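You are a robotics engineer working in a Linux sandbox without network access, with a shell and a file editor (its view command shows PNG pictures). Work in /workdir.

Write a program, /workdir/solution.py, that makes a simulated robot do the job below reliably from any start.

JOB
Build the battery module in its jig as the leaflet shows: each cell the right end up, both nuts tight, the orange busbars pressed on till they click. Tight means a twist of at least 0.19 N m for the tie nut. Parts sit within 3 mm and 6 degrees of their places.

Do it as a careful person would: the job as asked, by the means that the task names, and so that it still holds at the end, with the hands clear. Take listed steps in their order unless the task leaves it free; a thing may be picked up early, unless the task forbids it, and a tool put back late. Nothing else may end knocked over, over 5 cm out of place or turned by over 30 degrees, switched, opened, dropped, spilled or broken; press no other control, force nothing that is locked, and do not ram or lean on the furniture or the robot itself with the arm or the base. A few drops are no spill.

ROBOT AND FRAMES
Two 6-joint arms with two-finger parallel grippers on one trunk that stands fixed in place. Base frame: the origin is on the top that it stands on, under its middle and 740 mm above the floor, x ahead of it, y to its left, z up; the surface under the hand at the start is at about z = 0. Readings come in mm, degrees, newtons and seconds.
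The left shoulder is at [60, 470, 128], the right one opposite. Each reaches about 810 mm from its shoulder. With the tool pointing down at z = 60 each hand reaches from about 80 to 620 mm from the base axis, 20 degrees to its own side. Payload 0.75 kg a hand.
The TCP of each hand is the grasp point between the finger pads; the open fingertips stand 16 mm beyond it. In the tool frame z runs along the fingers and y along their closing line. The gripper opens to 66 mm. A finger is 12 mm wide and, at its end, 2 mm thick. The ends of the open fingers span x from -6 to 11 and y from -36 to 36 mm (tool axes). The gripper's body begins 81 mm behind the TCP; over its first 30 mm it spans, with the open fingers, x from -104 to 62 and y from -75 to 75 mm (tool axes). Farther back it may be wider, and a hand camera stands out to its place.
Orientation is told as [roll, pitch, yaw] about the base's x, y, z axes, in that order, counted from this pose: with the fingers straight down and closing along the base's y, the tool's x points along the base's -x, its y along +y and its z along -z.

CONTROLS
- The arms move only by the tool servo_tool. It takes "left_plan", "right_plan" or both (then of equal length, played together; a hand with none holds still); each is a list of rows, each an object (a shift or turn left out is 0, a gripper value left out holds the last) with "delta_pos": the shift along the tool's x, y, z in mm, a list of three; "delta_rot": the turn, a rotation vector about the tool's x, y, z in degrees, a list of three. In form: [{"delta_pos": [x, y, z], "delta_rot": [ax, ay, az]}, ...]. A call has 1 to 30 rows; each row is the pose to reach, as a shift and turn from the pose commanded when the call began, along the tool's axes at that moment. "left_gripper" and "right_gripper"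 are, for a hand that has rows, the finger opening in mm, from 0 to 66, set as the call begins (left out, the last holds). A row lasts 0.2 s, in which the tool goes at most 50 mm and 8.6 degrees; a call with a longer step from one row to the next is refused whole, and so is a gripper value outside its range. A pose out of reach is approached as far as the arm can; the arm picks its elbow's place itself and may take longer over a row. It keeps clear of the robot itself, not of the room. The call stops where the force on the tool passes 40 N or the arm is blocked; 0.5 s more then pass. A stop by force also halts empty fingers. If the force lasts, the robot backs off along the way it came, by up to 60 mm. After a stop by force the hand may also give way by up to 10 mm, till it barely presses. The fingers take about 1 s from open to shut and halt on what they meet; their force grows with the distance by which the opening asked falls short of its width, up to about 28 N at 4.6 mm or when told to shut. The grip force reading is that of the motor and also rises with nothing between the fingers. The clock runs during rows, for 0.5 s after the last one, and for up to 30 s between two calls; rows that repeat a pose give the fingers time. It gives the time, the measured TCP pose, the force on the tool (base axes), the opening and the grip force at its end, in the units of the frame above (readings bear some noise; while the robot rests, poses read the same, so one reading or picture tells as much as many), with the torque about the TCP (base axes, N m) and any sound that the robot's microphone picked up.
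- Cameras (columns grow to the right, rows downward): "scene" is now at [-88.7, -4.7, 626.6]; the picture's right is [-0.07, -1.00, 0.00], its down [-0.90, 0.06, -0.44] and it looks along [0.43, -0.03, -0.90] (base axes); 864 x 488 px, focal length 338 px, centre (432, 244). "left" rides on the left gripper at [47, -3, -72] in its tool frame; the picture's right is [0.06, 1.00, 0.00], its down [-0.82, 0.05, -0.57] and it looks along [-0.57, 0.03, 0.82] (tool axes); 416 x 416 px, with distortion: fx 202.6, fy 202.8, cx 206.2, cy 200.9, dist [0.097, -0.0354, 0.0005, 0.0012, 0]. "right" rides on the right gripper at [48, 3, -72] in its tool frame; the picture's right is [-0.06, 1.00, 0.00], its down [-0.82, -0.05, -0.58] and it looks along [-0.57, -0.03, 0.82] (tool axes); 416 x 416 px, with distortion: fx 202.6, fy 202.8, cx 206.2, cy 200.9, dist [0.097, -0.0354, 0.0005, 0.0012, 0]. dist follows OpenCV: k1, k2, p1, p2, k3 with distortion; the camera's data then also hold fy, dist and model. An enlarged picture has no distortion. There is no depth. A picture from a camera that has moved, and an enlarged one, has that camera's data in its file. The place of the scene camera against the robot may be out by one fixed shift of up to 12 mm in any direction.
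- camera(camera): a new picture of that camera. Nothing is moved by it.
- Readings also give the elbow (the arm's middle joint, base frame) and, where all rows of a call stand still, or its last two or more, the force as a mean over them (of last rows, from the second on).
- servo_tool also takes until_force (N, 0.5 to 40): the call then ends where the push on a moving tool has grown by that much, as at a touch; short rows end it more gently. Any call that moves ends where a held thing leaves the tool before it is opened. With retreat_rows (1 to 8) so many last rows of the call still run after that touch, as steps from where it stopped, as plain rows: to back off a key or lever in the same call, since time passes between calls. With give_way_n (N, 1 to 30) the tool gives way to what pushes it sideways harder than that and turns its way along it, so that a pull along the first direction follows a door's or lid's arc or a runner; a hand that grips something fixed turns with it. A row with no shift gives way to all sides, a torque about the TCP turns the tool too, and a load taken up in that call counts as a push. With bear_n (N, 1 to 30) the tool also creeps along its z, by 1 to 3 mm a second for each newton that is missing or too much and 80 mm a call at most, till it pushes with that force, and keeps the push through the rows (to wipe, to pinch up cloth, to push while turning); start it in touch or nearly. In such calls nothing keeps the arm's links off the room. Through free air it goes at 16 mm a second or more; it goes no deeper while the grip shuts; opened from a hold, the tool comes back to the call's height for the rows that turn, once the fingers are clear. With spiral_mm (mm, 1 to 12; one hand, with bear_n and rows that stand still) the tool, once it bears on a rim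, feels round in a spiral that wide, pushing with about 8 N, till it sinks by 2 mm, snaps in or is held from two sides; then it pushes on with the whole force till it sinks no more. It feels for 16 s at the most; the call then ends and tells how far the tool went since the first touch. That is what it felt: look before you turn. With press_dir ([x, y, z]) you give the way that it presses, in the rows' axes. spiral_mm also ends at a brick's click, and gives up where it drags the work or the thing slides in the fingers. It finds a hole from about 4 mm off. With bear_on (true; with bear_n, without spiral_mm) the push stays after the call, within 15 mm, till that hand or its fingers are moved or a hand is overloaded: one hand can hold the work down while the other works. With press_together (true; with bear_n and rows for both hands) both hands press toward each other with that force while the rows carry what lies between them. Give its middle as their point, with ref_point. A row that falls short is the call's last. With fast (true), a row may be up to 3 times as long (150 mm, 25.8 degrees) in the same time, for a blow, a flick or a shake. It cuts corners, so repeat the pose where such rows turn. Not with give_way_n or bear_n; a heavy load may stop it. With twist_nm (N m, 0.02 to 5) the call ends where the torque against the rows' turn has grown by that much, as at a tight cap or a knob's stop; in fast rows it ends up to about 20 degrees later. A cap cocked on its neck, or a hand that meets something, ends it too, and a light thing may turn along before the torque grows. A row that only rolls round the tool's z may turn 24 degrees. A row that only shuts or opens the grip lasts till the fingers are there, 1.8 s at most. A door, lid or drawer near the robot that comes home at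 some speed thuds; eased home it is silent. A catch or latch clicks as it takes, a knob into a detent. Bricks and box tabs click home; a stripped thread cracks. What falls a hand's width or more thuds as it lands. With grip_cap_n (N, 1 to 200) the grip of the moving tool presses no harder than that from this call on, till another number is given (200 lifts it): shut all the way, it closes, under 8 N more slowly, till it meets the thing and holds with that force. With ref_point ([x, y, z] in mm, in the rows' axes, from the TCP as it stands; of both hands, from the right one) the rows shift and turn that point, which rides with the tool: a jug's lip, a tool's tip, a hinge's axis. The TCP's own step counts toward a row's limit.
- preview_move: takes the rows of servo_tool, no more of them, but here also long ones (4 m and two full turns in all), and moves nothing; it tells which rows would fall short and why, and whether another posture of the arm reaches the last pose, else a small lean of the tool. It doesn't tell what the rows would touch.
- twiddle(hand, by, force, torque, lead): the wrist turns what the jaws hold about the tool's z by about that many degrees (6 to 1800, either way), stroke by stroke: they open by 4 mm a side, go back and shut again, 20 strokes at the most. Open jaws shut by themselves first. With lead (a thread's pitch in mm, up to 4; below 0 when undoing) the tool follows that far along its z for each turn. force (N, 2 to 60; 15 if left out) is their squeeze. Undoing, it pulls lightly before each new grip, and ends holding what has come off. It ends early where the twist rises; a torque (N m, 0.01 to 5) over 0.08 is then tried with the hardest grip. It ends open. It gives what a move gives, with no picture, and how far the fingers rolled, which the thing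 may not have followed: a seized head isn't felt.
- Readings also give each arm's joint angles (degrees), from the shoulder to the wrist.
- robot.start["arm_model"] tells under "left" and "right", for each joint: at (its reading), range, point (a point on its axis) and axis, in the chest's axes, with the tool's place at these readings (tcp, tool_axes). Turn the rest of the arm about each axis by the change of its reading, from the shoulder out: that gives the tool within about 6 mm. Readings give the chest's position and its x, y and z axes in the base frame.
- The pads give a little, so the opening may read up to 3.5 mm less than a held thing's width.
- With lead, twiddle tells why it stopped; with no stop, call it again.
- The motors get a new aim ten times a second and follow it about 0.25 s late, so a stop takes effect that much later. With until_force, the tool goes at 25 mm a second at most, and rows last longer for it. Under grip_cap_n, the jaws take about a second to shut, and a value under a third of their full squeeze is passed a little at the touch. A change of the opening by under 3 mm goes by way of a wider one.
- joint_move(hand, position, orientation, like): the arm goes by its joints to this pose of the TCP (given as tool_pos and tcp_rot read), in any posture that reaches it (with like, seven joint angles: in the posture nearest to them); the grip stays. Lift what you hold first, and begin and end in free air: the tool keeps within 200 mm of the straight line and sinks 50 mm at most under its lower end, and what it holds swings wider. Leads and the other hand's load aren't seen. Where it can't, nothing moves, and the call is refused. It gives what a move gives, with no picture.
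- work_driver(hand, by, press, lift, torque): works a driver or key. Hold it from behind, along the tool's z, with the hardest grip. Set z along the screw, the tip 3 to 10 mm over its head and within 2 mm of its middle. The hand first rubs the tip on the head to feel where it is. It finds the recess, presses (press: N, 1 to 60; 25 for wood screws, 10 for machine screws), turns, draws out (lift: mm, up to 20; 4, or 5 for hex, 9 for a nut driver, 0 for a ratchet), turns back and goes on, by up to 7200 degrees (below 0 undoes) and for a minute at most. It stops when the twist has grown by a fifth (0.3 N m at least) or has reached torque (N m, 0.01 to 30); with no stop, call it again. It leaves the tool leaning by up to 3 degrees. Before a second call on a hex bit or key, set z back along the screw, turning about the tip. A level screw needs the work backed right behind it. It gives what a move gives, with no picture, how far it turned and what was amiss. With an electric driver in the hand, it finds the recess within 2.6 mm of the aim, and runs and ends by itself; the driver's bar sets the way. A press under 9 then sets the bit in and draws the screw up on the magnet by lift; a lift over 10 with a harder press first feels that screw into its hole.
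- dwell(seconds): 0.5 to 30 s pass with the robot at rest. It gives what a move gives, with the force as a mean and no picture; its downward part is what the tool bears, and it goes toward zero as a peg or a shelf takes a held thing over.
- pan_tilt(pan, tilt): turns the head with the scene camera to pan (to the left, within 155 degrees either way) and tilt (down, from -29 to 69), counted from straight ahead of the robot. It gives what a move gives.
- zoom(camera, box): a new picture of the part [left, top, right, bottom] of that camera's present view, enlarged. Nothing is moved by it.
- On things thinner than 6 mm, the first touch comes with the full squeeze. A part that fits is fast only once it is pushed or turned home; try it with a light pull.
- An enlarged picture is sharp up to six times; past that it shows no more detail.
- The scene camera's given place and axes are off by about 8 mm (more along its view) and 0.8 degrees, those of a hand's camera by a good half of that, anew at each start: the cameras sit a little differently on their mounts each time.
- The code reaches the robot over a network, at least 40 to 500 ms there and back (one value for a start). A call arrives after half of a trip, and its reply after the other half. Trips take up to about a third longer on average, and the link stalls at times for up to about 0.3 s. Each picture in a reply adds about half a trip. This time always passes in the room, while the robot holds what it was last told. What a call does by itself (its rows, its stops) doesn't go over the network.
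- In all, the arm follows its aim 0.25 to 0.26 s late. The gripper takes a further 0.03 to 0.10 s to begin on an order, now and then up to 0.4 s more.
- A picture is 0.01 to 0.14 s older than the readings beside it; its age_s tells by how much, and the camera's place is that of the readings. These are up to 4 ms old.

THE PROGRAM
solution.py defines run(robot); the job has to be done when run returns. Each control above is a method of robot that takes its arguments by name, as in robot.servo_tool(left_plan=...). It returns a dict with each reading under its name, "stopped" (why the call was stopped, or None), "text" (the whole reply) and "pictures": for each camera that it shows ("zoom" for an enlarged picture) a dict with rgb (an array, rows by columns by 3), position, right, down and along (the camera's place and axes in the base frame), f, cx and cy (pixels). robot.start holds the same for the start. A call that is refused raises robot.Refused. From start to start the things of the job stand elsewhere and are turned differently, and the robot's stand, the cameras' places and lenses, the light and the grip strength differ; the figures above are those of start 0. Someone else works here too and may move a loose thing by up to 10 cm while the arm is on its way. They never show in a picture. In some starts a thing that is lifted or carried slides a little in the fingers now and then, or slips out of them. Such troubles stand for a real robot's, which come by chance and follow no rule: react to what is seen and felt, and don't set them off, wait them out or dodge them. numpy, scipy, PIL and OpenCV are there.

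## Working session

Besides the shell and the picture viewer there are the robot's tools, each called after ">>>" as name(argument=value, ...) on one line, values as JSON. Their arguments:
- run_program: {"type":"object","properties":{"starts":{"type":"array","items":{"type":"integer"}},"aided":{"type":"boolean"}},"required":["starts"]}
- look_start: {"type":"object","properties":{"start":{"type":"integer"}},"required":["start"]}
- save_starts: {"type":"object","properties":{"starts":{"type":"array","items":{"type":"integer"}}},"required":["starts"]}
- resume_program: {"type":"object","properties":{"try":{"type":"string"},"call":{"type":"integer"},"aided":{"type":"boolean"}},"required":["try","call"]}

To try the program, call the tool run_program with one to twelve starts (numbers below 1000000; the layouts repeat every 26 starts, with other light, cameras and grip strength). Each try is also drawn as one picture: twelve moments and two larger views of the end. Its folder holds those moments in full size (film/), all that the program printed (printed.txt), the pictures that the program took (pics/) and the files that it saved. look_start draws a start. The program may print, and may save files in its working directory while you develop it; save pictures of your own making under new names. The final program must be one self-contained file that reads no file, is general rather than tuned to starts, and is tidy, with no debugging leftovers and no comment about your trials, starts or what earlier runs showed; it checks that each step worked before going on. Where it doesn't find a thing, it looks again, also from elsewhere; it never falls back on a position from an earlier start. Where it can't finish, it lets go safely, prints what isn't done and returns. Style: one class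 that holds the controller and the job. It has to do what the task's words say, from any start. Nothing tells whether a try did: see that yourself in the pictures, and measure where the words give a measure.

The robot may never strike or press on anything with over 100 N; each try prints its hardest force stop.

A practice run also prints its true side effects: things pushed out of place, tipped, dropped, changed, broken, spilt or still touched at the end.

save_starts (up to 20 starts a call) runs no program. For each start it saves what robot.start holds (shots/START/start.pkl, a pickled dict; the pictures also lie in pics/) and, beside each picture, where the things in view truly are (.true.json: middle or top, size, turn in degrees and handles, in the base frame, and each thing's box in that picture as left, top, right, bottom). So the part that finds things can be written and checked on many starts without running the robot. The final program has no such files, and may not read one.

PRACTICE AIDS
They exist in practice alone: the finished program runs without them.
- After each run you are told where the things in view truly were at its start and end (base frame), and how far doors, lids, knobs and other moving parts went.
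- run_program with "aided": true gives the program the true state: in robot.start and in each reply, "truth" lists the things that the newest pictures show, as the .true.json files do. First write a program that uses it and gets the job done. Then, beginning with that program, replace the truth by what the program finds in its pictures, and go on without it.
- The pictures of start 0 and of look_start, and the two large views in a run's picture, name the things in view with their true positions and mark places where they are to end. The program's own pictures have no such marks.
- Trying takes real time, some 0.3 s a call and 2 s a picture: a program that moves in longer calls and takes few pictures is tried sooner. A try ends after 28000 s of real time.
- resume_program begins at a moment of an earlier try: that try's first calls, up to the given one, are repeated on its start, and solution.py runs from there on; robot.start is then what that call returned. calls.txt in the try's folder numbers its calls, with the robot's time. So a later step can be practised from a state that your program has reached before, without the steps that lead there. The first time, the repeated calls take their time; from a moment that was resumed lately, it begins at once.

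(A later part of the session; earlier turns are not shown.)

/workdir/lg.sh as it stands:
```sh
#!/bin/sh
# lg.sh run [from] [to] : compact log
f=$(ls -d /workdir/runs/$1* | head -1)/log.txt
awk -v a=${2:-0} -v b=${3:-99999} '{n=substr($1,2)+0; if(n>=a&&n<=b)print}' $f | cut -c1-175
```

>>> run_program(starts=[22,48,185,39,40,41,42,44,45,46,47,50])

```text
start 22: the program ran to its end; ended at 1138 s after 759 calls; force stops 0; side effects: none; picture: runs/056_start22/film.png
truly, at the start (base frame, mm): lower cell holder middle [81.0, -237.0, 47.0], turned 170.0 degrees; cooling plate middle [288.0, 477.0, 21.0], turned -75.0 degrees; upper cell holder middle [475.0, -377.0, 7.0], turned 168.0 degrees; module cell middle [258.0, 276.0, 39.0], turned -91.0 degrees; module cell middle [213.0, 321.0, 39.0], turned -44.0 degrees; module cell middle [211.0, 233.0, 39.0], turned 3.0 degrees; module cell middle [305.0, 319.0, 39.0], turned 50.0 degrees; module cell middle [302.0, 187.0, 39.0], turned 97.0 degrees; module cell middle [210.0, 189.0, 39.0], turned 144.0 degrees; module cell middle [256.0, 188.0, 39.0], turned -169.0 degrees; module cell middle [212.0, 277.0, 39.0], turned -122.0 degrees; module cell middle [257.0, 232.0, 39.0], turned -75.0 degrees; module cell middle [304.0, 275.0, 39.0], turned -28.0 degrees; module cell middle [259.0, 320.0, 39.0], turned 19.0 degrees; module cell middle [303.0, 231.0, 39.0], turned 66.0 degrees; insulated busbar middle [414.0, 107.0, 17.0], turned -87.0 degrees
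truly, at the end (base frame, mm): lower cell holder middle [272.0, 10.0, 57.0], turned -90.0 degrees; cooling plate middle [272.0, 10.0, 53.0], turned 90.0 degrees; upper cell holder middle [272.0, 10.0, 82.0], turned -90.0 degrees; module cell middle [253.0, 75.0, 49.0], turned -4.0 degrees; module cell middle [290.0, 74.0, 49.0], turned 125.0 degrees; module cell middle [254.0, -4.0, 49.0], turned -168.0 degrees; module cell middle [290.0, 48.0, 49.0], turned -120.0 degrees; module cell middle [253.0, -30.0, 49.0], turned 106.0 degrees; module cell middle [290.0, -30.0, 49.0], turned 54.0 degrees; module cell middle [254.0, -56.0, 49.0], turned -160.0 degrees; module cell middle [290.0, -3.0, 49.0], turned 48.0 degrees; module cell middle [254.0, 22.0, 49.0], turned 174.0 degrees; module cell middle [290.0, 22.0, 49.0], turned -139.0 degrees; module cell middle [253.0, 48.0, 49.0], turned 169.0 degrees; module cell middle [290.0, -56.0, 49.0], turned -25.0 degrees; insulated busbar middle [272.0, 62.0, 97.0], turned -90.0 degrees
The module is built.
calls 759 t=1138.4 real=1116 cpu=61

start 48: the program ran to its end; ended at 1443 s after 837 calls; force stops 0; side effects: none; picture: runs/056_start48/film.png
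truly, at the start (base frame, mm): lower cell holder middle [81.0, -237.0, 47.0], turned 170.0 degrees; cooling plate middle [288.0, 477.0, 21.0], turned -75.0 degrees; upper cell holder middle [475.0, -377.0, 7.0], turned 168.0 degrees; module cell middle [258.0, 276.0, 39.0], turned -91.0 degrees; module cell middle [213.0, 321.0, 39.0], turned -44.0 degrees; module cell middle [211.0, 233.0, 39.0], turned 3.0 degrees; module cell middle [305.0, 319.0, 39.0], turned 50.0 degrees; module cell middle [302.0, 187.0, 39.0], turned 97.0 degrees; module cell middle [210.0, 189.0, 39.0], turned 144.0 degrees; module cell middle [256.0, 188.0, 39.0], turned -169.0 degrees; module cell middle [212.0, 277.0, 39.0], turned -122.0 degrees; module cell middle [257.0, 232.0, 39.0], turned -75.0 degrees; module cell middle [304.0, 275.0, 39.0], turned -28.0 degrees; module cell middle [259.0, 320.0, 39.0], turned 19.0 degrees; module cell middle [303.0, 231.0, 39.0], turned 66.0 degrees; insulated busbar middle [414.0, 107.0, 17.0], turned -87.0 degrees
truly, at the end (base frame, mm): lower cell holder middle [272.0, 10.0, 57.0], turned -90.0 degrees; cooling plate middle [271.0, 9.0, 53.0], turned 90.0 degrees; upper cell holder middle [272.0, 10.0, 82.0], turned -90.0 degrees; module cell middle [254.0, 75.0, 49.0], turned -3.0 degrees; module cell middle [254.0, -3.0, 49.0], turned -166.0 degrees; module cell middle [290.0, 48.0, 49.0], turned -121.0 degrees; module cell middle [253.0, -30.0, 49.0], turned 106.0 degrees; module cell middle [254.0, -56.0, 49.0], turned -160.0 degrees; module cell middle [254.0, 22.0, 49.0], turned 174.0 degrees; module cell middle [290.0, 22.0, 49.0], turned -139.0 degrees; module cell middle [253.0, 48.0, 49.0], turned 169.0 degrees; insulated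 busbar middle [272.0, 62.0, 97.0], turned -90.0 degrees; insulated busbar middle [272.0, 10.0, 97.0], turned -90.0 degrees; insulated busbar middle [272.0, -42.0, 97.0], turned -90.0 degrees; tie nut middle [272.0, 116.0, 97.0], turned -53.0 degrees; tie nut middle [272.0, -96.0, 97.0], turned 22.0 degrees
The module is built.
calls 837 t=1442.9 real=1247 cpu=60

start 185: the program ran to its end; ended at 1390 s after 841 calls; force stops 0; side effects: none; picture: runs/056_start185/film.png
truly, at the start (base frame, mm): lower cell holder middle [171.0, -234.0, 47.0], turned 95.0 degrees; cooling plate middle [308.0, 568.0, 21.0], turned 146.0 degrees; upper cell holder middle [312.0, -359.0, 7.0], turned -89.0 degrees; module cell middle [342.0, 345.0, 39.0], turned -61.0 degrees; module cell middle [280.0, 361.0, 39.0], turned -14.0 degrees; module cell middle [323.0, 284.0, 39.0], turned 33.0 degrees; module cell middle [360.0, 406.0, 39.0], turned 80.0 degrees; module cell middle [425.0, 291.0, 39.0], turned 127.0 degrees; module cell middle [344.0, 246.0, 39.0], turned 174.0 degrees; module cell middle [384.0, 268.0, 39.0], turned -139.0 degrees; module cell middle [301.0, 323.0, 39.0], turned -92.0 degrees; module cell middle [363.0, 307.0, 39.0], turned -45.0 degrees; module cell middle [382.0, 368.0, 39.0], turned 2.0 degrees; module cell middle [320.0, 384.0, 39.0], turned 49.0 degrees; module cell middle [403.0, 329.0, 39.0], turned 96.0 degrees; insulated busbar middle [399.0, 112.0, 17.0], turned -83.0 degrees
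truly, at the end (base frame, mm): lower cell holder middle [272.0, 60.0, 57.0], turned -90.0 degrees; cooling plate middle [272.0, 59.0, 53.0], turned -90.0 degrees; upper cell holder middle [272.0, 59.0, 82.0], turned -90.0 degrees; module cell middle [291.0, 72.0, 49.0], turned 150.0 degrees; module cell middle [255.0, 125.0, 49.0], turned 77.0 degrees; module cell middle [254.0, -6.0, 49.0], turned -77.0 degrees; module cell middle [291.0, 98.0, 49.0], turned 91.0 degrees; module cell middle [254.0, 72.0, 49.0], turned 37.0 degrees; module cell middle [254.0, 20.0, 49.0], turned 84.0 degrees; module cell middle [290.0, -6.0, 49.0], turned 132.0 degrees; module cell middle [254.0, 47.0, 49.0], turned -2.0 degrees; module cell middle [290.0, 20.0, 49.0], turned -134.0 degrees; module cell middle [291.0, 124.0, 49.0], turned -87.0 degrees; module cell middle [254.0, 98.0, 49.0], turned 139.0 degrees; module cell middle [290.0, 46.0, 49.0], turned 7.0 degrees; insulated busbar middle [272.0, 111.0, 97.0], turned -90.0 degrees
Trouble with a tie nut: it is not where it was seen.
The module is built.
calls 841 t=1390.3 real=1234 cpu=59

start 39: the program ran to its end; ended at 1255 s after 827 calls; force stops 0; side effects: none; picture: runs/056_start39/film.png
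truly, at the start (base frame, mm): lower cell holder middle [209.0, -351.0, 47.0], turned -93.0 degrees; cooling plate middle [326.0, 452.0, 21.0], turned -129.0 degrees; upper cell holder middle [343.0, -305.0, 7.0], turned -97.0 degrees; module cell middle [226.0, 279.0, 39.0], turned -82.0 degrees; module cell middle [174.0, 317.0, 39.0], turned -35.0 degrees; module cell middle [186.0, 229.0, 39.0], turned 12.0 degrees; module cell middle [266.0, 329.0, 39.0], turned 59.0 degrees; module cell middle [283.0, 198.0, 39.0], turned 106.0 degrees; module cell middle [192.0, 186.0, 39.0], turned 153.0 degrees; module cell middle [237.0, 192.0, 39.0], turned -160.0 degrees; module cell middle [180.0, 273.0, 39.0], turned -113.0 degrees; module cell middle [231.0, 235.0, 39.0], turned -66.0 degrees; module cell middle [271.0, 285.0, 39.0], turned -19.0 degrees; module cell middle [220.0, 323.0, 39.0], turned 28.0 degrees; module cell middle [277.0, 241.0, 39.0], turned 75.0 degrees; insulated busbar middle [428.0, 79.0, 17.0], turned -84.0 degrees
truly, at the end (base frame, mm): lower cell holder middle [272.0, 10.0, 57.0], turned -90.0 degrees; cooling plate middle [271.0, 9.0, 53.0], turned -90.0 degrees; upper cell holder middle [272.0, 10.0, 82.0], turned -90.0 degrees; module cell middle [254.0, 74.0, 49.0], turned 27.0 degrees; module cell middle [254.0, -3.0, 49.0], turned -176.0 degrees; module cell middle [290.0, 48.0, 49.0], turned -152.0 degrees; module cell middle [290.0, -30.0, 49.0], turned 15.0 degrees; module cell middle [254.0, -30.0, 49.0], turned 62.0 degrees; module cell middle [254.0, -56.0, 49.0], turned -131.0 degrees; module cell middle [254.0, 22.0, 49.0], turned 143.0 degrees; module cell middle [290.0, 22.0, 49.0], turned 71.0 degrees; module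 cell middle [254.0, 48.0, 49.0], turned 177.0 degrees; module cell middle [290.0, -56.0, 49.0], turned 104.0 degrees; insulated busbar middle [271.0, 62.0, 97.0], turned -90.0 degrees; insulated busbar middle [272.0, 10.0, 97.0], turned -90.0 degrees; insulated busbar middle [272.0, -42.0, 97.0], turned -90.0 degrees
The module is built.
calls 827 t=1254.6 real=1169 cpu=70

start 40: the program ran to its end; ended at 1393 s after 852 calls; force stops 0; side effects: none; picture: runs/056_start40/film.png
truly, at the start (base frame, mm): lower cell holder middle [207.0, -179.0, 47.0], turned -55.0 degrees; cooling plate middle [264.0, 519.0, 21.0], turned -36.0 degrees; upper cell holder middle [365.0, -248.0, 7.0], turned -89.0 degrees; module cell middle [325.0, 346.0, 39.0], turned -93.0 degrees; module cell middle [282.0, 392.0, 39.0], turned -46.0 degrees; module cell middle [277.0, 304.0, 39.0], turned 1.0 degrees; module cell middle [373.0, 388.0, 39.0], turned 48.0 degrees; module cell middle [367.0, 256.0, 39.0], turned 95.0 degrees; module cell middle [275.0, 260.0, 39.0], turned 142.0 degrees; module cell middle [321.0, 258.0, 39.0], turned -171.0 degrees; module cell middle [279.0, 348.0, 39.0], turned -124.0 degrees; module cell middle [323.0, 302.0, 39.0], turned -77.0 degrees; module cell middle [371.0, 344.0, 39.0], turned -30.0 degrees; module cell middle [327.0, 390.0, 39.0], turned 17.0 degrees; module cell middle [369.0, 300.0, 39.0], turned 64.0 degrees; insulated busbar middle [438.0, 138.0, 17.0], turned -91.0 degrees
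truly, at the end (base frame, mm): lower cell holder middle [272.0, 60.0, 57.0], turned -90.0 degrees; cooling plate middle [272.0, 61.0, 53.0], turned 90.0 degrees; upper cell holder middle [272.0, 60.0, 82.0], turned -91.0 degrees; module cell middle [290.0, 73.0, 49.0], turned 78.0 degrees; module cell middle [291.0, 125.0, 49.0], turned 83.0 degrees; module cell middle [290.0, -6.0, 49.0], turned 152.0 degrees; module cell middle [291.0, 99.0, 49.0], turned 39.0 degrees; module cell middle [290.0, 20.0, 49.0], turned 6.0 degrees; module cell middle [254.0, 21.0, 49.0], turned -8.0 degrees; module cell middle [253.0, -6.0, 49.0], turned 100.0 degrees; module cell middle [290.0, 46.0, 49.0], turned -34.0 degrees; module cell middle [254.0, 73.0, 49.0], turned -47.0 degrees; module cell middle [255.0, 125.0, 49.0], turned -119.0 degrees; module cell middle [254.0, 99.0, 49.0], turned 148.0 degrees; module cell middle [254.0, 47.0, 49.0], turned -25.0 degrees; insulated busbar middle [273.0, 112.0, 97.0], turned -90.0 degrees
Trouble with a tie nut: it has slipped out of the hand.
Trouble with a tie nut: it was set down and needs a new look.
The module is built.
calls 852 t=1393.1 real=1274 cpu=77

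start 41: the program ran to its end; ended at 1599 s after 833 calls; force stops 0; side effects: none; picture: runs/056_start41/film.png
truly, at the start (base frame, mm): lower cell holder middle [112.0, -114.0, 47.0], turned -84.0 degrees; cooling plate middle [501.0, 278.0, 21.0], turned -58.0 degrees; upper cell holder middle [262.0, -355.0, 7.0], turned -71.0 degrees; module cell middle [300.0, 285.0, 39.0], turned -67.0 degrees; module cell middle [241.0, 308.0, 39.0], turned -20.0 degrees; module cell middle [275.0, 227.0, 39.0], turned 27.0 degrees; module cell middle [326.0, 344.0, 39.0], turned 74.0 degrees; module cell middle [377.0, 222.0, 39.0], turned 121.0 degrees; module cell middle [292.0, 186.0, 39.0], turned 168.0 degrees; module cell middle [334.0, 204.0, 39.0], turned -145.0 degrees; module cell middle [258.0, 268.0, 39.0], turned -98.0 degrees; module cell middle [317.0, 245.0, 39.0], turned -51.0 degrees; module cell middle [343.0, 303.0, 39.0], turned -4.0 degrees; module cell middle [283.0, 326.0, 39.0], turned 43.0 degrees; module cell middle [360.0, 263.0, 39.0], turned 90.0 degrees; insulated busbar middle [421.0, 56.0, 17.0], turned -88.0 degrees
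truly, at the end (base frame, mm): lower cell holder middle [272.0, -40.0, 57.0], turned -90.0 degrees; cooling plate middle [271.0, -40.0, 53.0], turned -90.0 degrees; upper cell holder middle [271.0, -40.0, 82.0], turned -90.0 degrees; module cell middle [290.0, -27.0, 49.0], turned 2.0 degrees; module cell middle [254.0, 25.0, 49.0], turned 90.0 degrees; module cell middle [290.0, -105.0, 49.0], turned 57.0 degrees; module cell middle [289.0, 0.0, 49.0], turned -118.0 degrees; module cell middle [290.0, -79.0, 49.0], turned 31.0 degrees; module cell middle [254.0, -79.0, 49.0], turned 78.0 degrees; module cell middle [254.0, -105.0, 49.0], turned 125.0 degrees; module cell middle [254.0, -53.0, 49.0], turned 14.0 degrees; module cell middle [254.0, -27.0, 49.0], turned -141.0 degrees; module cell middle [290.0, 25.0, 49.0], turned 8.0 degrees; module cell middle [254.0, -1.0, 49.0], turned -168.0 degrees; module cell middle [290.0, -53.0, 49.0], turned -1.0 degrees; insulated busbar middle [271.0, 12.0, 97.0], turned -90.0 degrees
The module is built.
calls 833 t=1598.8 real=1384 cpu=66

start 42: the program ran to its end; ended at 1549 s after 818 calls; force stops 0; side effects: none; picture: runs/056_start42/film.png
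truly, at the start (base frame, mm): lower cell holder middle [74.0, -242.0, 47.0], turned -68.0 degrees; cooling plate middle [333.0, 253.0, 21.0], turned -109.0 degrees; upper cell holder middle [243.0, -332.0, 7.0], turned -96.0 degrees; module cell middle [169.0, 279.0, 39.0], turned -72.0 degrees; module cell middle [112.0, 306.0, 39.0], turned -25.0 degrees; module cell middle [139.0, 223.0, 39.0], turned 22.0 degrees; module cell middle [199.0, 335.0, 39.0], turned 69.0 degrees; module cell middle [240.0, 209.0, 39.0], turned 116.0 degrees; module cell middle [153.0, 181.0, 39.0], turned 163.0 degrees; module cell middle [197.0, 195.0, 39.0], turned -150.0 degrees; module cell middle [125.0, 264.0, 39.0], turned -103.0 degrees; module cell middle [183.0, 237.0, 39.0], turned -56.0 degrees; module cell middle [213.0, 293.0, 39.0], turned -9.0 degrees; module cell middle [156.0, 321.0, 39.0], turned 38.0 degrees; module cell middle [227.0, 251.0, 39.0], turned 85.0 degrees; insulated busbar middle [344.0, 42.0, 17.0], turned -81.0 degrees
truly, at the end (base frame, mm): lower cell holder middle [222.0, -40.0, 57.0], turned -90.0 degrees; cooling plate middle [222.0, -40.0, 53.0], turned -90.0 degrees; upper cell holder middle [222.0, -40.0, 82.0], turned -90.0 degrees; module cell middle [240.0, -1.0, 49.0], turned -124.0 degrees; module cell middle [240.0, -79.0, 49.0], turned 7.0 degrees; module cell middle [204.0, -79.0, 49.0], turned 53.0 degrees; module cell middle [204.0, -105.0, 49.0], turned 100.0 degrees; module cell middle [204.0, -27.0, 49.0], turned 73.0 degrees; module cell middle [204.0, 25.0, 49.0], turned 101.0 degrees; module cell middle [204.0, -1.0, 49.0], turned -137.0 degrees; module cell middle [204.0, -53.0, 49.0], turned -103.0 degrees;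 insulated busbar middle [223.0, 12.0, 97.0], turned -90.0 degrees; insulated busbar middle [222.0, -40.0, 97.0], turned -91.0 degrees; insulated busbar middle [222.0, -92.0, 97.0], turned -90.0 degrees; tie nut middle [222.0, -146.0, 97.0], turned -18.0 degrees; tie nut middle [222.0, 66.0, 97.0], turned 134.0 degrees
The module is built.
calls 818 t=1548.7 real=1362 cpu=85

start 44: the program ran to its end; ended at 1387 s after 870 calls; force stops 0; side effects: none; picture: runs/056_start44/film.png
truly, at the start (base frame, mm): lower cell holder middle [135.0, -127.0, 47.0], turned -80.0 degrees; cooling plate middle [352.0, 464.0, 21.0], turned 137.0 degrees; upper cell holder middle [285.0, -271.0, 7.0], turned -84.0 degrees; module cell middle [145.0, 296.0, 39.0], turned -61.0 degrees; module cell middle [83.0, 313.0, 39.0], turned -14.0 degrees; module cell middle [125.0, 236.0, 39.0], turned 33.0 degrees; module cell middle [164.0, 357.0, 39.0], turned 80.0 degrees; module cell middle [227.0, 241.0, 39.0], turned 127.0 degrees; module cell middle [147.0, 197.0, 39.0], turned 174.0 degrees; module cell middle [187.0, 219.0, 39.0], turned -139.0 degrees; module cell middle [104.0, 274.0, 39.0], turned -92.0 degrees; module cell middle [166.0, 258.0, 39.0], turned -45.0 degrees; module cell middle [185.0, 319.0, 39.0], turned 2.0 degrees; module cell middle [123.0, 335.0, 39.0], turned 49.0 degrees; module cell middle [206.0, 280.0, 39.0], turned 96.0 degrees; insulated busbar middle [375.0, 238.0, 17.0], turned -81.0 degrees
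truly, at the end (base frame, mm): lower cell holder middle [272.0, 60.0, 57.0], turned -90.0 degrees; cooling plate middle [272.0, 60.0, 53.0], turned -90.0 degrees; upper cell holder middle [272.0, 60.0, 82.0], turned -90.0 degrees; module cell middle [290.0, 20.0, 49.0], turned -124.0 degrees; module cell middle [254.0, 21.0, 49.0], turned -77.0 degrees; module cell middle [254.0, -5.0, 49.0], turned -10.0 degrees; module cell middle [254.0, 73.0, 49.0], turned 85.0 degrees; module cell middle [255.0, 125.0, 49.0], turned -170.0 degrees; module cell middle [254.0, 100.0, 49.0], turned -103.0 degrees; module cell middle [254.0, 47.0, 49.0], turned -152.0 degrees; insulated busbar middle [272.0, 8.0, 97.0], turned -90.0 degrees; insulated busbar middle [272.0, 112.0, 97.0], turned -90.0 degrees; insulated busbar middle [272.0, 60.0, 97.0], turned -90.0 degrees; tie nut middle [271.0, -46.0, 97.0], turned -65.0 degrees; tie nut middle [272.0, 166.0, 97.0], turned -173.0 degrees; graded cell tray middle [155.0, 277.0, 12.0], turned -61.0 degrees
The module is built.
calls 870 t=1387.3 real=1309 cpu=96

start 45: the program ran to its end; ended at 1536 s after 895 calls; force stops 0; side effects: none; picture: runs/056_start45/film.png
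truly, at the start (base frame, mm): lower cell holder middle [132.0, -241.0, 47.0], turned 139.0 degrees; cooling plate middle [312.0, 398.0, 21.0], turned 1.0 degrees; upper cell holder middle [349.0, -281.0, 7.0], turned -85.0 degrees; module cell middle [204.0, 256.0, 39.0], turned -124.0 degrees; module cell middle [190.0, 318.0, 39.0], turned -77.0 degrees; module cell middle [141.0, 245.0, 39.0], turned -30.0 degrees; module cell middle [267.0, 267.0, 39.0], turned 17.0 degrees; module cell middle [193.0, 157.0, 39.0], turned 64.0 degrees; module cell middle [117.0, 208.0, 39.0], turned 111.0 degrees; module cell middle [155.0, 183.0, 39.0], turned 158.0 degrees; module cell middle [166.0, 281.0, 39.0], turned -155.0 degrees; module cell middle [179.0, 219.0, 39.0], turned -108.0 degrees; module cell middle [242.0, 230.0, 39.0], turned -61.0 degrees; module cell middle [228.0, 292.0, 39.0], turned -14.0 degrees; module cell middle [218.0, 194.0, 39.0], turned 33.0 degrees; insulated busbar middle [410.0, 164.0, 17.0], turned -78.0 degrees
truly, at the end (base frame, mm): lower cell holder middle [272.0, 10.0, 57.0], turned -90.0 degrees; cooling plate middle [272.0, 9.0, 53.0], turned 90.0 degrees; upper cell holder middle [272.0, 10.0, 82.0], turned -90.0 degrees; module cell middle [254.0, -2.0, 49.0], turned 103.0 degrees; module cell middle [254.0, -29.0, 49.0], turned 94.0 degrees; module cell middle [255.0, 75.0, 49.0], turned -59.0 degrees; module cell middle [254.0, 23.0, 49.0], turned 22.0 degrees; module cell middle [254.0, 49.0, 49.0], turned 94.0 degrees; module cell middle [254.0, -55.0, 49.0], turned 61.0 degrees; insulated busbar middle [272.0, -42.0, 97.0], turned -90.0 degrees; insulated busbar middle [273.0, 62.0, 97.0], turned -90.0 degrees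; insulated busbar middle [272.0, 10.0, 97.0], turned 90.0 degrees; tie nut middle [271.0, -96.0, 97.0], turned -38.0 degrees; tie nut middle [273.0, 116.0, 97.0], turned -176.0 degrees; graded cell tray middle [192.0, 237.0, 12.0], turned -124.0 degrees; busbar tray middle [426.0, 85.0, 4.0], turned -78.0 degrees
Trouble with the upper holder: it is not where it was seen.
Trouble with a tie nut: it has slipped out of the hand.
Trouble with a tie nut: it was set down and needs a new look.
The module is built.
calls 895 t=1536.3 real=1394 cpu=86

start 46: the program ran to its end; ended at 1372 s after 898 calls; force stops 0; side effects: none; picture: runs/056_start46/film.png
truly, at the start (base frame, mm): lower cell holder middle [170.0, -170.0, 47.0], turned 35.0 degrees; cooling plate middle [363.0, 528.0, 21.0], turned -29.0 degrees; upper cell holder middle [361.0, -224.0, 7.0], turned -88.0 degrees; module cell middle [281.0, 348.0, 39.0], turned -62.0 degrees; module cell middle [220.0, 365.0, 39.0], turned -15.0 degrees; module cell middle [261.0, 287.0, 39.0], turned 32.0 degrees; module cell middle [301.0, 408.0, 39.0], turned 79.0 degrees; module cell middle [363.0, 292.0, 39.0], turned 126.0 degrees; module cell middle [282.0, 249.0, 39.0], turned 173.0 degrees; module cell middle [322.0, 270.0, 39.0], turned -140.0 degrees; module cell middle [240.0, 326.0, 39.0], turned -93.0 degrees; module cell middle [302.0, 309.0, 39.0], turned -46.0 degrees; module cell middle [322.0, 369.0, 39.0], turned 1.0 degrees; module cell middle [260.0, 387.0, 39.0], turned 48.0 degrees; module cell middle [342.0, 331.0, 39.0], turned 95.0 degrees; insulated busbar middle [426.0, 139.0, 17.0], turned -97.0 degrees
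truly, at the end (base frame, mm): lower cell holder middle [272.0, 60.0, 57.0], turned -90.0 degrees; cooling plate middle [271.0, 60.0, 53.0], turned 90.0 degrees; upper cell holder middle [271.0, 59.0, 82.0], turned -90.0 degrees; module cell middle [290.0, 72.0, 49.0], turned 28.0 degrees; module cell middle [254.0, 125.0, 49.0], turned 155.0 degrees; module cell middle [290.0, -6.0, 49.0], turned 143.0 degrees; module cell middle [290.0, 99.0, 49.0], turned -152.0 degrees; module cell middle [290.0, 20.0, 49.0], turned 36.0 degrees; module cell middle [253.0, 21.0, 49.0], turned 44.0 degrees; module cell middle [254.0, -6.0, 49.0], turned 110.0 degrees; module cell middle [254.0, 47.0, 49.0], turned 58.0 degrees; module cell middle [254.0, 72.0, 49.0], turned 124.0 degrees; module cell middle [290.0, 125.0, 49.0], turned 91.0 degrees; module cell middle [254.0, 99.0, 49.0], turned -165.0 degrees; module cell middle [290.0, 46.0, 49.0], turned -55.0 degrees; insulated busbar middle [271.0, 7.0, 97.0], turned -90.0 degrees
The module is built.
calls 898 t=1372.3 real=1263 cpu=70

start 47: the program ran to its end; ended at 1317 s after 806 calls; force stops 0; side effects: none; picture: runs/056_start47/film.png
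truly, at the start (base frame, mm): lower cell holder middle [119.0, -167.0, 47.0], turned -70.0 degrees; cooling plate middle [72.0, 258.0, 21.0], turned 92.0 degrees; upper cell holder middle [271.0, -351.0, 7.0], turned -100.0 degrees; module cell middle [247.0, 252.0, 39.0], turned -96.0 degrees; module cell middle [206.0, 300.0, 39.0], turned -49.0 degrees; module cell middle [197.0, 212.0, 39.0], turned -2.0 degrees; module cell middle [298.0, 291.0, 39.0], turned 45.0 degrees; module cell middle [284.0, 159.0, 39.0], turned 92.0 degrees; module cell middle [193.0, 169.0, 39.0], turned 139.0 degrees; module cell middle [239.0, 164.0, 39.0], turned -174.0 degrees; module cell middle [202.0, 256.0, 39.0], turned -127.0 degrees; module cell middle [243.0, 208.0, 39.0], turned -80.0 degrees; module cell middle [293.0, 247.0, 39.0], turned -33.0 degrees; module cell middle [252.0, 295.0, 39.0], turned 14.0 degrees; module cell middle [289.0, 203.0, 39.0], turned 61.0 degrees; insulated busbar middle [336.0, 44.0, 17.0], turned -91.0 degrees
truly, at the end (base frame, mm): lower cell holder middle [222.0, -40.0, 57.0], turned -90.0 degrees; cooling plate middle [222.0, -40.0, 53.0], turned 90.0 degrees; upper cell holder middle [223.0, -40.0, 82.0], turned -90.0 degrees; module cell middle [204.0, 25.0, 49.0], turned -7.0 degrees; module cell middle [204.0, -53.0, 49.0], turned 68.0 degrees; module cell middle [241.0, -2.0, 49.0], turned 96.0 degrees; module cell middle [240.0, -79.0, 49.0], turned 3.0 degrees; module cell middle [204.0, -80.0, 49.0], turned 170.0 degrees; module cell middle [204.0, -106.0, 49.0], turned -144.0 degrees; module cell middle [205.0, -28.0, 49.0], turned -168.0 degrees; module cell middle [241.0, -28.0, 49.0], turned -122.0 degrees; module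 cell middle [204.0, -1.0, 49.0], turned 124.0 degrees; module cell middle [240.0, -105.0, 49.0], turned 72.0 degrees; insulated busbar middle [223.0, 12.0, 97.0], turned -90.0 degrees; insulated busbar middle [223.0, -40.0, 97.0], turned -90.0 degrees; insulated busbar middle [222.0, -92.0, 97.0], turned -90.0 degrees
The module is built.
calls 806 t=1317.1 real=1266 cpu=65

start 50: the program ran to its end; ended at 1280 s after 794 calls; force stops 0; side effects: none; picture: runs/056_start50/film.png
truly, at the start (base frame, mm): lower cell holder middle [251.0, -278.0, 47.0], turned -98.0 degrees; cooling plate middle [507.0, 377.0, 21.0], turned 89.0 degrees; upper cell holder middle [512.0, -328.0, 7.0], turned -177.0 degrees; module cell middle [196.0, 288.0, 39.0], turned -121.0 degrees; module cell middle [179.0, 350.0, 39.0], turned -74.0 degrees; module cell middle [134.0, 274.0, 39.0], turned -27.0 degrees; module cell middle [258.0, 303.0, 39.0], turned 20.0 degrees; module cell middle [191.0, 189.0, 39.0], turned 67.0 degrees; module cell middle [112.0, 236.0, 39.0], turned 114.0 degrees; module cell middle [151.0, 213.0, 39.0], turned 161.0 degrees; module cell middle [157.0, 312.0, 39.0], turned -152.0 degrees; module cell middle [174.0, 250.0, 39.0], turned -105.0 degrees; module cell middle [236.0, 265.0, 39.0], turned -58.0 degrees; module cell middle [219.0, 326.0, 39.0], turned -11.0 degrees; module cell middle [213.0, 227.0, 39.0], turned 36.0 degrees; insulated busbar middle [423.0, 137.0, 17.0], turned -84.0 degrees
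truly, at the end (base frame, mm): lower cell holder middle [272.0, 10.0, 57.0], turned -90.0 degrees; cooling plate middle [271.0, 11.0, 53.0], turned 90.0 degrees; upper cell holder middle [272.0, 10.0, 82.0], turned -90.0 degrees; module cell middle [255.0, 75.0, 49.0], turned 50.0 degrees; module cell middle [255.0, -2.0, 49.0], turned 101.0 degrees; module cell middle [290.0, -3.0, 49.0], turned -170.0 degrees; module cell middle [254.0, -29.0, 49.0], turned 118.0 degrees; module cell middle [255.0, 23.0, 49.0], turned 64.0 degrees; module cell middle [254.0, 50.0, 49.0], turned -143.0 degrees; module cell middle [254.0, -55.0, 49.0], turned -114.0 degrees; insulated busbar middle [423.0, 137.0, 17.0], turned -84.0 degrees; insulated busbar middle [432.0, 57.0, 17.0], turned -84.0 degrees; insulated busbar middle [428.0, -17.0, 17.0], turned -43.0 degrees; tie nut middle [272.0, -96.0, 97.0], turned -43.0 degrees; tie nut middle [38.0, 149.0, 9.0], turned 40.0 degrees; graded cell tray middle [185.0, 269.0, 12.0], turned -121.0 degrees
Trouble with a tie nut: it is not where it was seen.
Trouble with a tie nut: it is too near a wall.
Trouble with a tie nut: it is too near a wall.
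Trouble with a tie nut: it is too near a wall.
Trouble with a tie nut: it is too near a wall.
Trouble with a tie nut: it is too near a wall.
Trouble with a tie nut: it is too near a wall.
Trouble with a tie nut: it is too near a wall.
Trouble with a tie nut: it is too near a wall.
Trouble with a tie nut: it is too near a wall.
Not done: a tie nut, a busbar, a busbar, a busbar
calls 794 t=1279.6 real=1131 cpu=84
```

```bash
cd /workdir; cat runs/056_start50/replies.txt; grep -n "CHECKPOINT\|MISHAP\|found\|stray\|choice nut\|aside" runs/056_start50/log.txt | cut -c1-170 | sed -n '1,200p' | grep -v "found \(plus\|minus\)" | tail -70
```

```text
617 servo_tool stopped in row 10 (right hand): the torque grew by the amount asked; the commanded pose is now the measured one ['stopped in row 10 (right hand): the torque grew by the amount asked; the commanded pose is now the measured one']
18:[15] found jig 1.89 [284.   6.   0.] -88
34:[15] found leaflet 2.0 [524. -16.   0.] 2
50:[15] found lower 1.51 [ 266. -274.    0.] -96
60:[15] found upper 1.85 [ 526. -314.    0.] 6
244:[16] found plate 1.93 [504. 390.   0.] 90
274:[16] found busbar 1.97 [432.  -8.   5.] 138
276:[16] found busbar 1.84 [434.  66.   5.] 96
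278:[16] found busbar 1.83 [422. 146.   5.] 96
284:[16] found nut 1.88 [ 476. -177.    0.] 0
286:[16] found nut 1.86 [ 396. -202.    0.] 0
370:[73] CHECKPOINT 1 t=114.5 real=144
422:[101] CHECKPOINT 2 t=157.4 real=173
479:[126] CHECKPOINT 3 t=200.9 real=202
540:[150] CHECKPOINT 4 t=245.2 real=236
604:[181] CHECKPOINT 5 t=299.2 real=274
672:[214] CHECKPOINT 6 t=355.7 real=313
690:[226] ** aside [424. 246.   0.] 0.08549296465143526 150 0
752:[255] CHECKPOINT 7 t=436.5 real=369
814:[283] CHECKPOINT 8 t=482.6 real=398
874:[312] CHECKPOINT 9 t=527.5 real=427
935:[336] CHECKPOINT 10 t=570.1 real=458
1001:[361] CHECKPOINT 11 t=615.9 real=491
1020:[377] ** aside [160.  78.   0.] 0.06896424025763176 152 0
1087:[409] CHECKPOINT 12 t=707.1 real=556
1102:[424] ** aside [328. 246.   0.] 0.045293773272494856 151 0
1174:[451] CHECKPOINT 13 t=789.7 real=636
1294:[478] CHECKPOINT 14 t=829.3 real=676
1360:[509] CHECKPOINT 15 t=870.0 real=723
1361:[509] ** choice nut right 1.8 0.5 160 [  0.   0.  21.   0.   0. 180.]
1496:[631] CHECKPOINT 16 t=1069.7 real=970
1497:[631] ** choice nut right 3136.5 0.7 260 [  0.   0.  21.   0.   0. 180.]
1498:[631] ** choice nut right 1.1 0.0 180 [  3.42  -0.    20.4   31.26  -0.   177.27]
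1509:[643] ** aside [136. 150.   0.] 0.0631103899314884 166 0
1514:[649] ** choice nut left 1.1 0.7 0 [ 0.  0. 21.  0.  0. -0.]
1519:[655] ** MISHAP a tie nut it is not where it was seen
1536:[671] ** MISHAP a tie nut it is too near a wall
1550:[686] ** MISHAP a tie nut it is too near a wall
1564:[701] ** MISHAP a tie nut it is too near a wall
1578:[716] ** MISHAP a tie nut it is too near a wall
1592:[731] ** MISHAP a tie nut it is too near a wall
1606:[746] ** MISHAP a tie nut it is too near a wall
1620:[761] ** MISHAP a tie nut it is too near a wall
1634:[776] ** MISHAP a tie nut it is too near a wall
1648:[791] ** MISHAP a tie nut it is too near a wall
```

View /workdir/runs/056_start50/film.png

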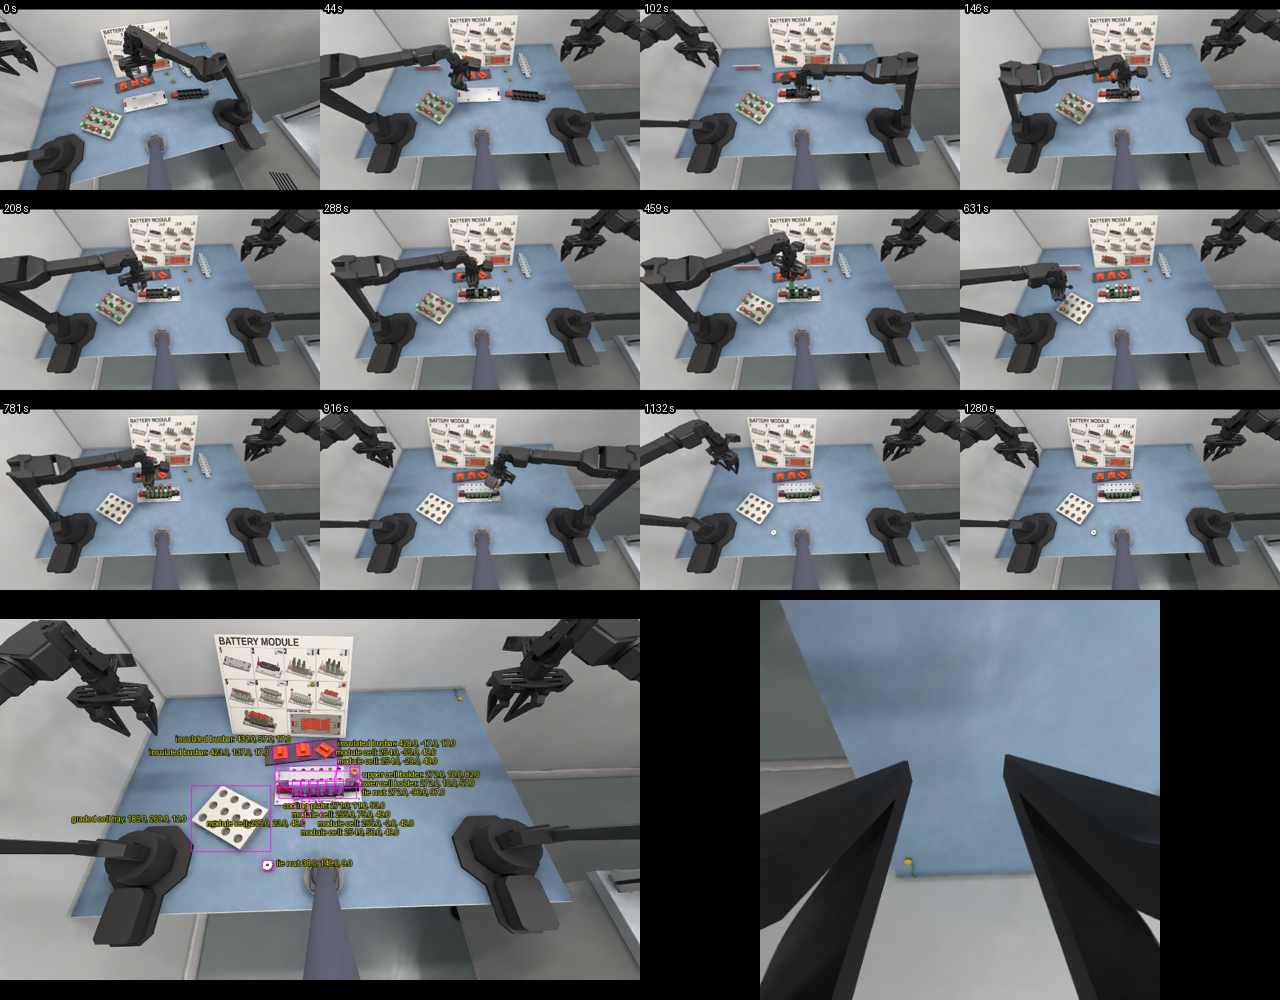

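```bash
cd /workdir && ./lg.sh 056_start50 643 690 | cut -c1-150; ls runs/056_start50/v | sed -n '/065[0-9]\|066[0-9]\|067[0-2]/p' | tr '\n' ' '; cat src/d2_fallen.py
```

```text
[643] ** aside [136. 150.   0.] 0.0631103899314884 166 0
[645] r move to [137.6 147.   41.2] err=[ 1.73 -0.58 -1.35 -0.01  0.08 -0.2 ] F=[0.9, 3.1, 2.5] g=25.1 
[646]    r sees nut32 ok n=56 share=0.91 surp=0.9 step=[ 0.03 -0.29  0.28  0.19  0.08  0.04]
[647] r move (contact) to [136.5 149.8  19.2] err=[ 0.63  1.87  4.06  0.71 -0.32  0.04] F=[1.7, 6.0, 9.3] g=25.1 
[649] r move (contact) to [136.9 150.5  65.5] err=[ 0.05  0.54  1.11  0.08 -0.17  0.41] F=[-0.2, 0.7, -5.7] g=40.0 
[649] ** choice nut left 1.1 0.7 0 [ 0.  0. 21.  0.  0. -0.]
[651] r move to [ 332.  -438.9  230.1] err=[2.04 1.08 0.06 0.04 0.04 0.29] F=[3.2, 1.5, -0.5] g=40.0 
[653] l move to [137.1 153.   85.8] err=[ 0.32  0.9  -0.15  0.03  0.12  0.11] F=[0.5, -2.0, 4.1] g=38.3 
[654]    l sees nut32 NO n=53 share=0.00 surp=0.0 step=[0. 0. 0. 0. 0. 0.]
[655]    l sees nut32 NO n=53 share=0.00 surp=0.0 step=[0. 0. 0. 0. 0. 0.]
[655] ** MISHAP a tie nut it is not where it was seen
[657] l move (contact) to [137.6 154.  114.5] err=[-0.23  0.55 -0.9   0.31  0.07 -0.04] F=[-0.3, 0.0, -5.0] g=48.4 
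[659] l move to [329.7 438.6 229.1] err=[-1.35 -1.23 -0.88  0.2   0.32 -0.54] F=[-1.1, -0.3, -2.7] g=48.4 
[668]    s sees leaflet13 NO n=36 share=0.00 surp=0.0 step=[0. 0. 0. 0. 0. 0.]
[668]    s sees leaflet13 NO n=98 share=0.15 surp=0.6 step=[-0.03  0.08 -0.25 -0.14 -0.06 -0.01]
[668]    s sees leaflet13 NO n=26 share=0.38 surp=0.7 step=[-0.03 -0.26 -0.81  0.1   0.14  0.1 ]
[668]    s sees busbar29 ok n=133 share=1.00 surp=2.1 step=[ 2.42  0.19 -3.76 -0.13  0.09 -0.02]
[668]    s sees busbar29 ok n=133 share=1.00 surp=2.3 step=[ 2.35  0.23 -3.83 -0.2   0.05  0.01]
[668]    s sees busbar30 ok n=76 share=0.99 surp=2.4 step=[ 1.79 -0.3  -3.48 -0.06  0.37 -0.03]
[668]    s sees busbar30 ok n=76 share=0.99 surp=2.4 step=[ 1.22 -0.23 -3.15 -0.    0.33  0.01]
[668]    s sees busbar31 ok n=126 share=1.00 surp=2.7 step=[ 0.91 -0.19 -2.98 -0.18  0.43 -0.03]
[668]    s sees busbar31 ok n=34 share=1.00 surp=2.2 step=[ 0.68 -0.14 -2.82 -0.07  0.17  0.05]
[668]    s sees busbar31 ok n=126 share=0.99 surp=2.8 step=[ 0.94 -0.11 -3.31 -0.22  0.39 -0.02]
[668]    s sees busbar31 ok n=43 share=1.00 surp=2.5 step=[ 0.7  -0.1  -3.07 -0.08  0.2   0.04]
[670] l move to [500.3  49.6 157.8] err=[-2.07  0.71 10.63 -0.48 -0.61 -0.26] F=[1.5, -1.5, 3.0] g=66.1 
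[671]    l sees busbar30 ok n=60 share=1.00 surp=2.5 step=[-1.08  0.72  0.06 -0.21 -0.37 -0.06]
[671]    l sees busbar31 ok n=24 share=1.00 surp=1.3 step=[ 0.75  0.07 -0.26  0.05 -0.08  0.  ]
[671] ** MISHAP a tie nut it is too near a wall
[673] l move (contact) to [499.3  50.2 190.1] err=[-1.03  0.47  3.02 -0.06 -0.32 -0.04] F=[13.3, -11.8, 4.0] g=66.1 
[674] l move to [331.9 439.1 231.1] err=[ 1.15 -1.33  0.87  0.18 -0.32 -0.26] F=[7.9, -1.9, 2.4] g=66.1 
[683]    s sees busbar29 ok n=133 share=0.99 surp=2.2 step=[ 2.34  0.2  -3.7  -0.17  0.14  0.04]
[683]    s sees busbar29 ok n=133 share=1.00 surp=2.3 step=[ 2.29  0.22 -3.81 -0.2   0.05  0.01]
[683]    s sees busbar30 ok n=57 share=0.98 surp=2.8 step=[ 1.2   0.05 -2.78 -0.04  0.56 -0.02]
[683]    s sees busbar30 ok n=57 share=1.00 surp=2.9 step=[ 0.68  0.   -2.62 -0.05  0.55 -0.02]
[683]    s sees busbar31 ok n=126 share=0.99 surp=2.8 step=[ 0.84  0.02 -3.21 -0.17  0.4   0.02]
[683]    s sees busbar31 ok n=36 share=1.00 surp=2.5 step=[ 0.6   0.03 -2.99 -0.08  0.21  0.03]
[683]    s sees busbar31 ok n=126 share=1.00 surp=3.0 step=[ 0.67 -0.   -3.23 -0.18  0.41 -0.02]
[683]    s sees busbar31 ok n=42 share=1.00 surp=2.7 step=[ 0.57  0.06 -3.24 -0.08  0.23  0.03]
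[685] l move to [499.5  50.9 156.9] err=[-2.78  2.01  9.73 -0.43 -0.58 -0.14] F=[2.3, -0.8, 3.2] g=66.1 
[686]    l sees busbar30 ok n=59 share=1.00 surp=2.0 step=[-1.02  0.65 -0.02 -0.17 -0.18 -0.05]
[686]    l sees busbar31 ok n=24 share=1.00 surp=0.8 step=[ 0.37  0.14  0.02  0.02 -0.03 -0.05]
[686] ** MISHAP a tie nut it is too near a wall
[688] l move (contact) to [499.   52.  186.2] err=[-0.72  1.26 -0.46  0.18 -0.05  0.01] F=[-0.9, 1.3, -5.0] g=66.1 
[689] l move to [333.9 439.  231.4] err=[ 3.07 -1.5   1.28  0.15  0.   -0.16] F=[7.6, -2.0, 2.4] g=66.1 
0654.jpg 0655.jpg 0660.jpg 0661.jpg 0662.jpg 0663.jpg 0664.jpg 0665.jpg 0666.jpg 0667.jpg 0668.jpg 0671.jpg 

# ---------------------------------------------------------------- cells and nuts that have fallen
# A fallen part's x axis points upward.  A clue is a view with its camera's pose and its blurred colour masks.

def colour_masks(view):
    """Where a view is green, red and brassy."""
    red, warm, green = (view.tints[..., tint] for tint in (RED, WARM, GREEN))
    return np.dstack([(green > 0.3) & (red < 0), red > 0.4, (warm > 0.2) & (red > -0.2) & (red < 0.55 * warm)])


def colours_at(clues, points):
    return sum(pixels_at(clue.view, clue.colours, apply(clue.inward, points)) for clue in clues)


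def at_rest(kind, tilt):
    """A tilted part on the table, with its middle over the origin."""
    axes = rot(-tilt * Y)
    return pose(-axes[:, 2] * (1, 1, 0) * KINDS[kind].top / 2 - (MODELS[kind].corners @ axes[2]).min() * Z, axes)


def search_cell(clues, near):
    """The middle and the axis of the cell that best covers the green and red of some clues, near a point."""
    random, stations = np.random.default_rng(0), np.linspace(-31, 31, 8)
    draws = np.c_[near + random.uniform(-50, 50, (100000, 3)), random.normal(size=(100000, 3))]
    for spread in (5.0, 3.0, 2.0, 1.0, 0.5, 0.0):
        draws[:, 3:] /= np.linalg.norm(draws[:, 3:], axis=1, keepdims=True)
        colours = colours_at(clues, draws[:, None, :3] + stations[:, None] * draws[:, None, 3:])
        best = draws[np.argsort(-colours[:, :-1, 0].sum(1) - 2 * colours[:, -1, 1])[:60]]
        draws = np.repeat(best, 150, axis=0) + spread * random.normal(size=(9000, 6)) * np.repeat([1, 0.04], 3)
    return best[0, :3], best[0, 3:]


def search_nut(clues, spot):
    """How a nut rests on a spot, going by its edges, its plain top face and the side on which its collar is."""
    shape, face = MODELS['nut'], np.vstack([cylinder(0, r, [NUT_HEIGHT]) for r in np.arange(5.5, 11)])

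    def tints_at(clue, T, points):
        return pixels_at(clue.view, clue.view.tints, apply(clue.inward @ T, points))

    def graded(tilt, yaw):
        rest, shares, mottles = at_rest('nut', tilt), [], []
        T = pose(spot, yaw=yaw) @ rest
        for clue in clues:
            start, axes = clue.inward @ T, turned(clue.inward[:3, :3])
            *samples, sure = facing(shape, inv(start)[:3, 3])
            cov = axes @ np.diag(np.square([2.5, 2.5, 0.5, 1, 1, 8])) @ axes.T
            fit = fit_pose(clue.view, [*samples, sure | True], start, cov, shape.bevel)
            T = inv(clue.inward) @ nudge(start, fit.step)
            shares.append(fit.share)
            mottles.append(tints_at(clue, T, face)[:, LIGHT].std())
        foot = T @ inv(rest)
        foot = pose(np.r_[foot[:2, 3], spot[2]], yaw=heading(foot[:3, 0]))
        return np.mean(shares) - 1.5 * min(mottles) * (tilt < 90), foot @ rest

    def collar_shows(T):
        collar, body, warmth = cylinder(0, 5.0, (1.0, 2.0)), Record(planes=shape.planes[:1]), [0.0]
        for clue in clues:
            eye = inv(clue.inward @ T)[:3, 3]
            warmth += list(tints_at(clue, T, collar[~hidden(body, eye, 2 * collar - eye, 1.0)])[:, WARM])
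        return np.mean(warmth)
    rests = [(0, 0), (180, 0)] + [(tilt, yaw) for tilt in (40, 68, 90) for yaw in range(0, 360, 20)]
    T = max((graded(*rest) for rest in rests), key=lambda result: result[0])[1]
    return max((T, T @ pose(23 * Z, rot(180 * X))), key=collar_shows) if 80 < lean(T) < 100 else T


def righting_grips(kind):
    """Cost and grip for each way of taking a fallen part."""
    return [(cost, pose(yaw=180 * (tilt < 0)) @ hand_pose((0, 0, pad), 0, tilt) @ pose(-PAD))
            for cost, tilt, pad in KINDS[kind].righting]


def tilt_after(grip):
    """The tilt at which a part that is held in this way is set down."""
    return 0 if lean(grip) > 98 else 90 if lean(grip) > 20 else 180
```

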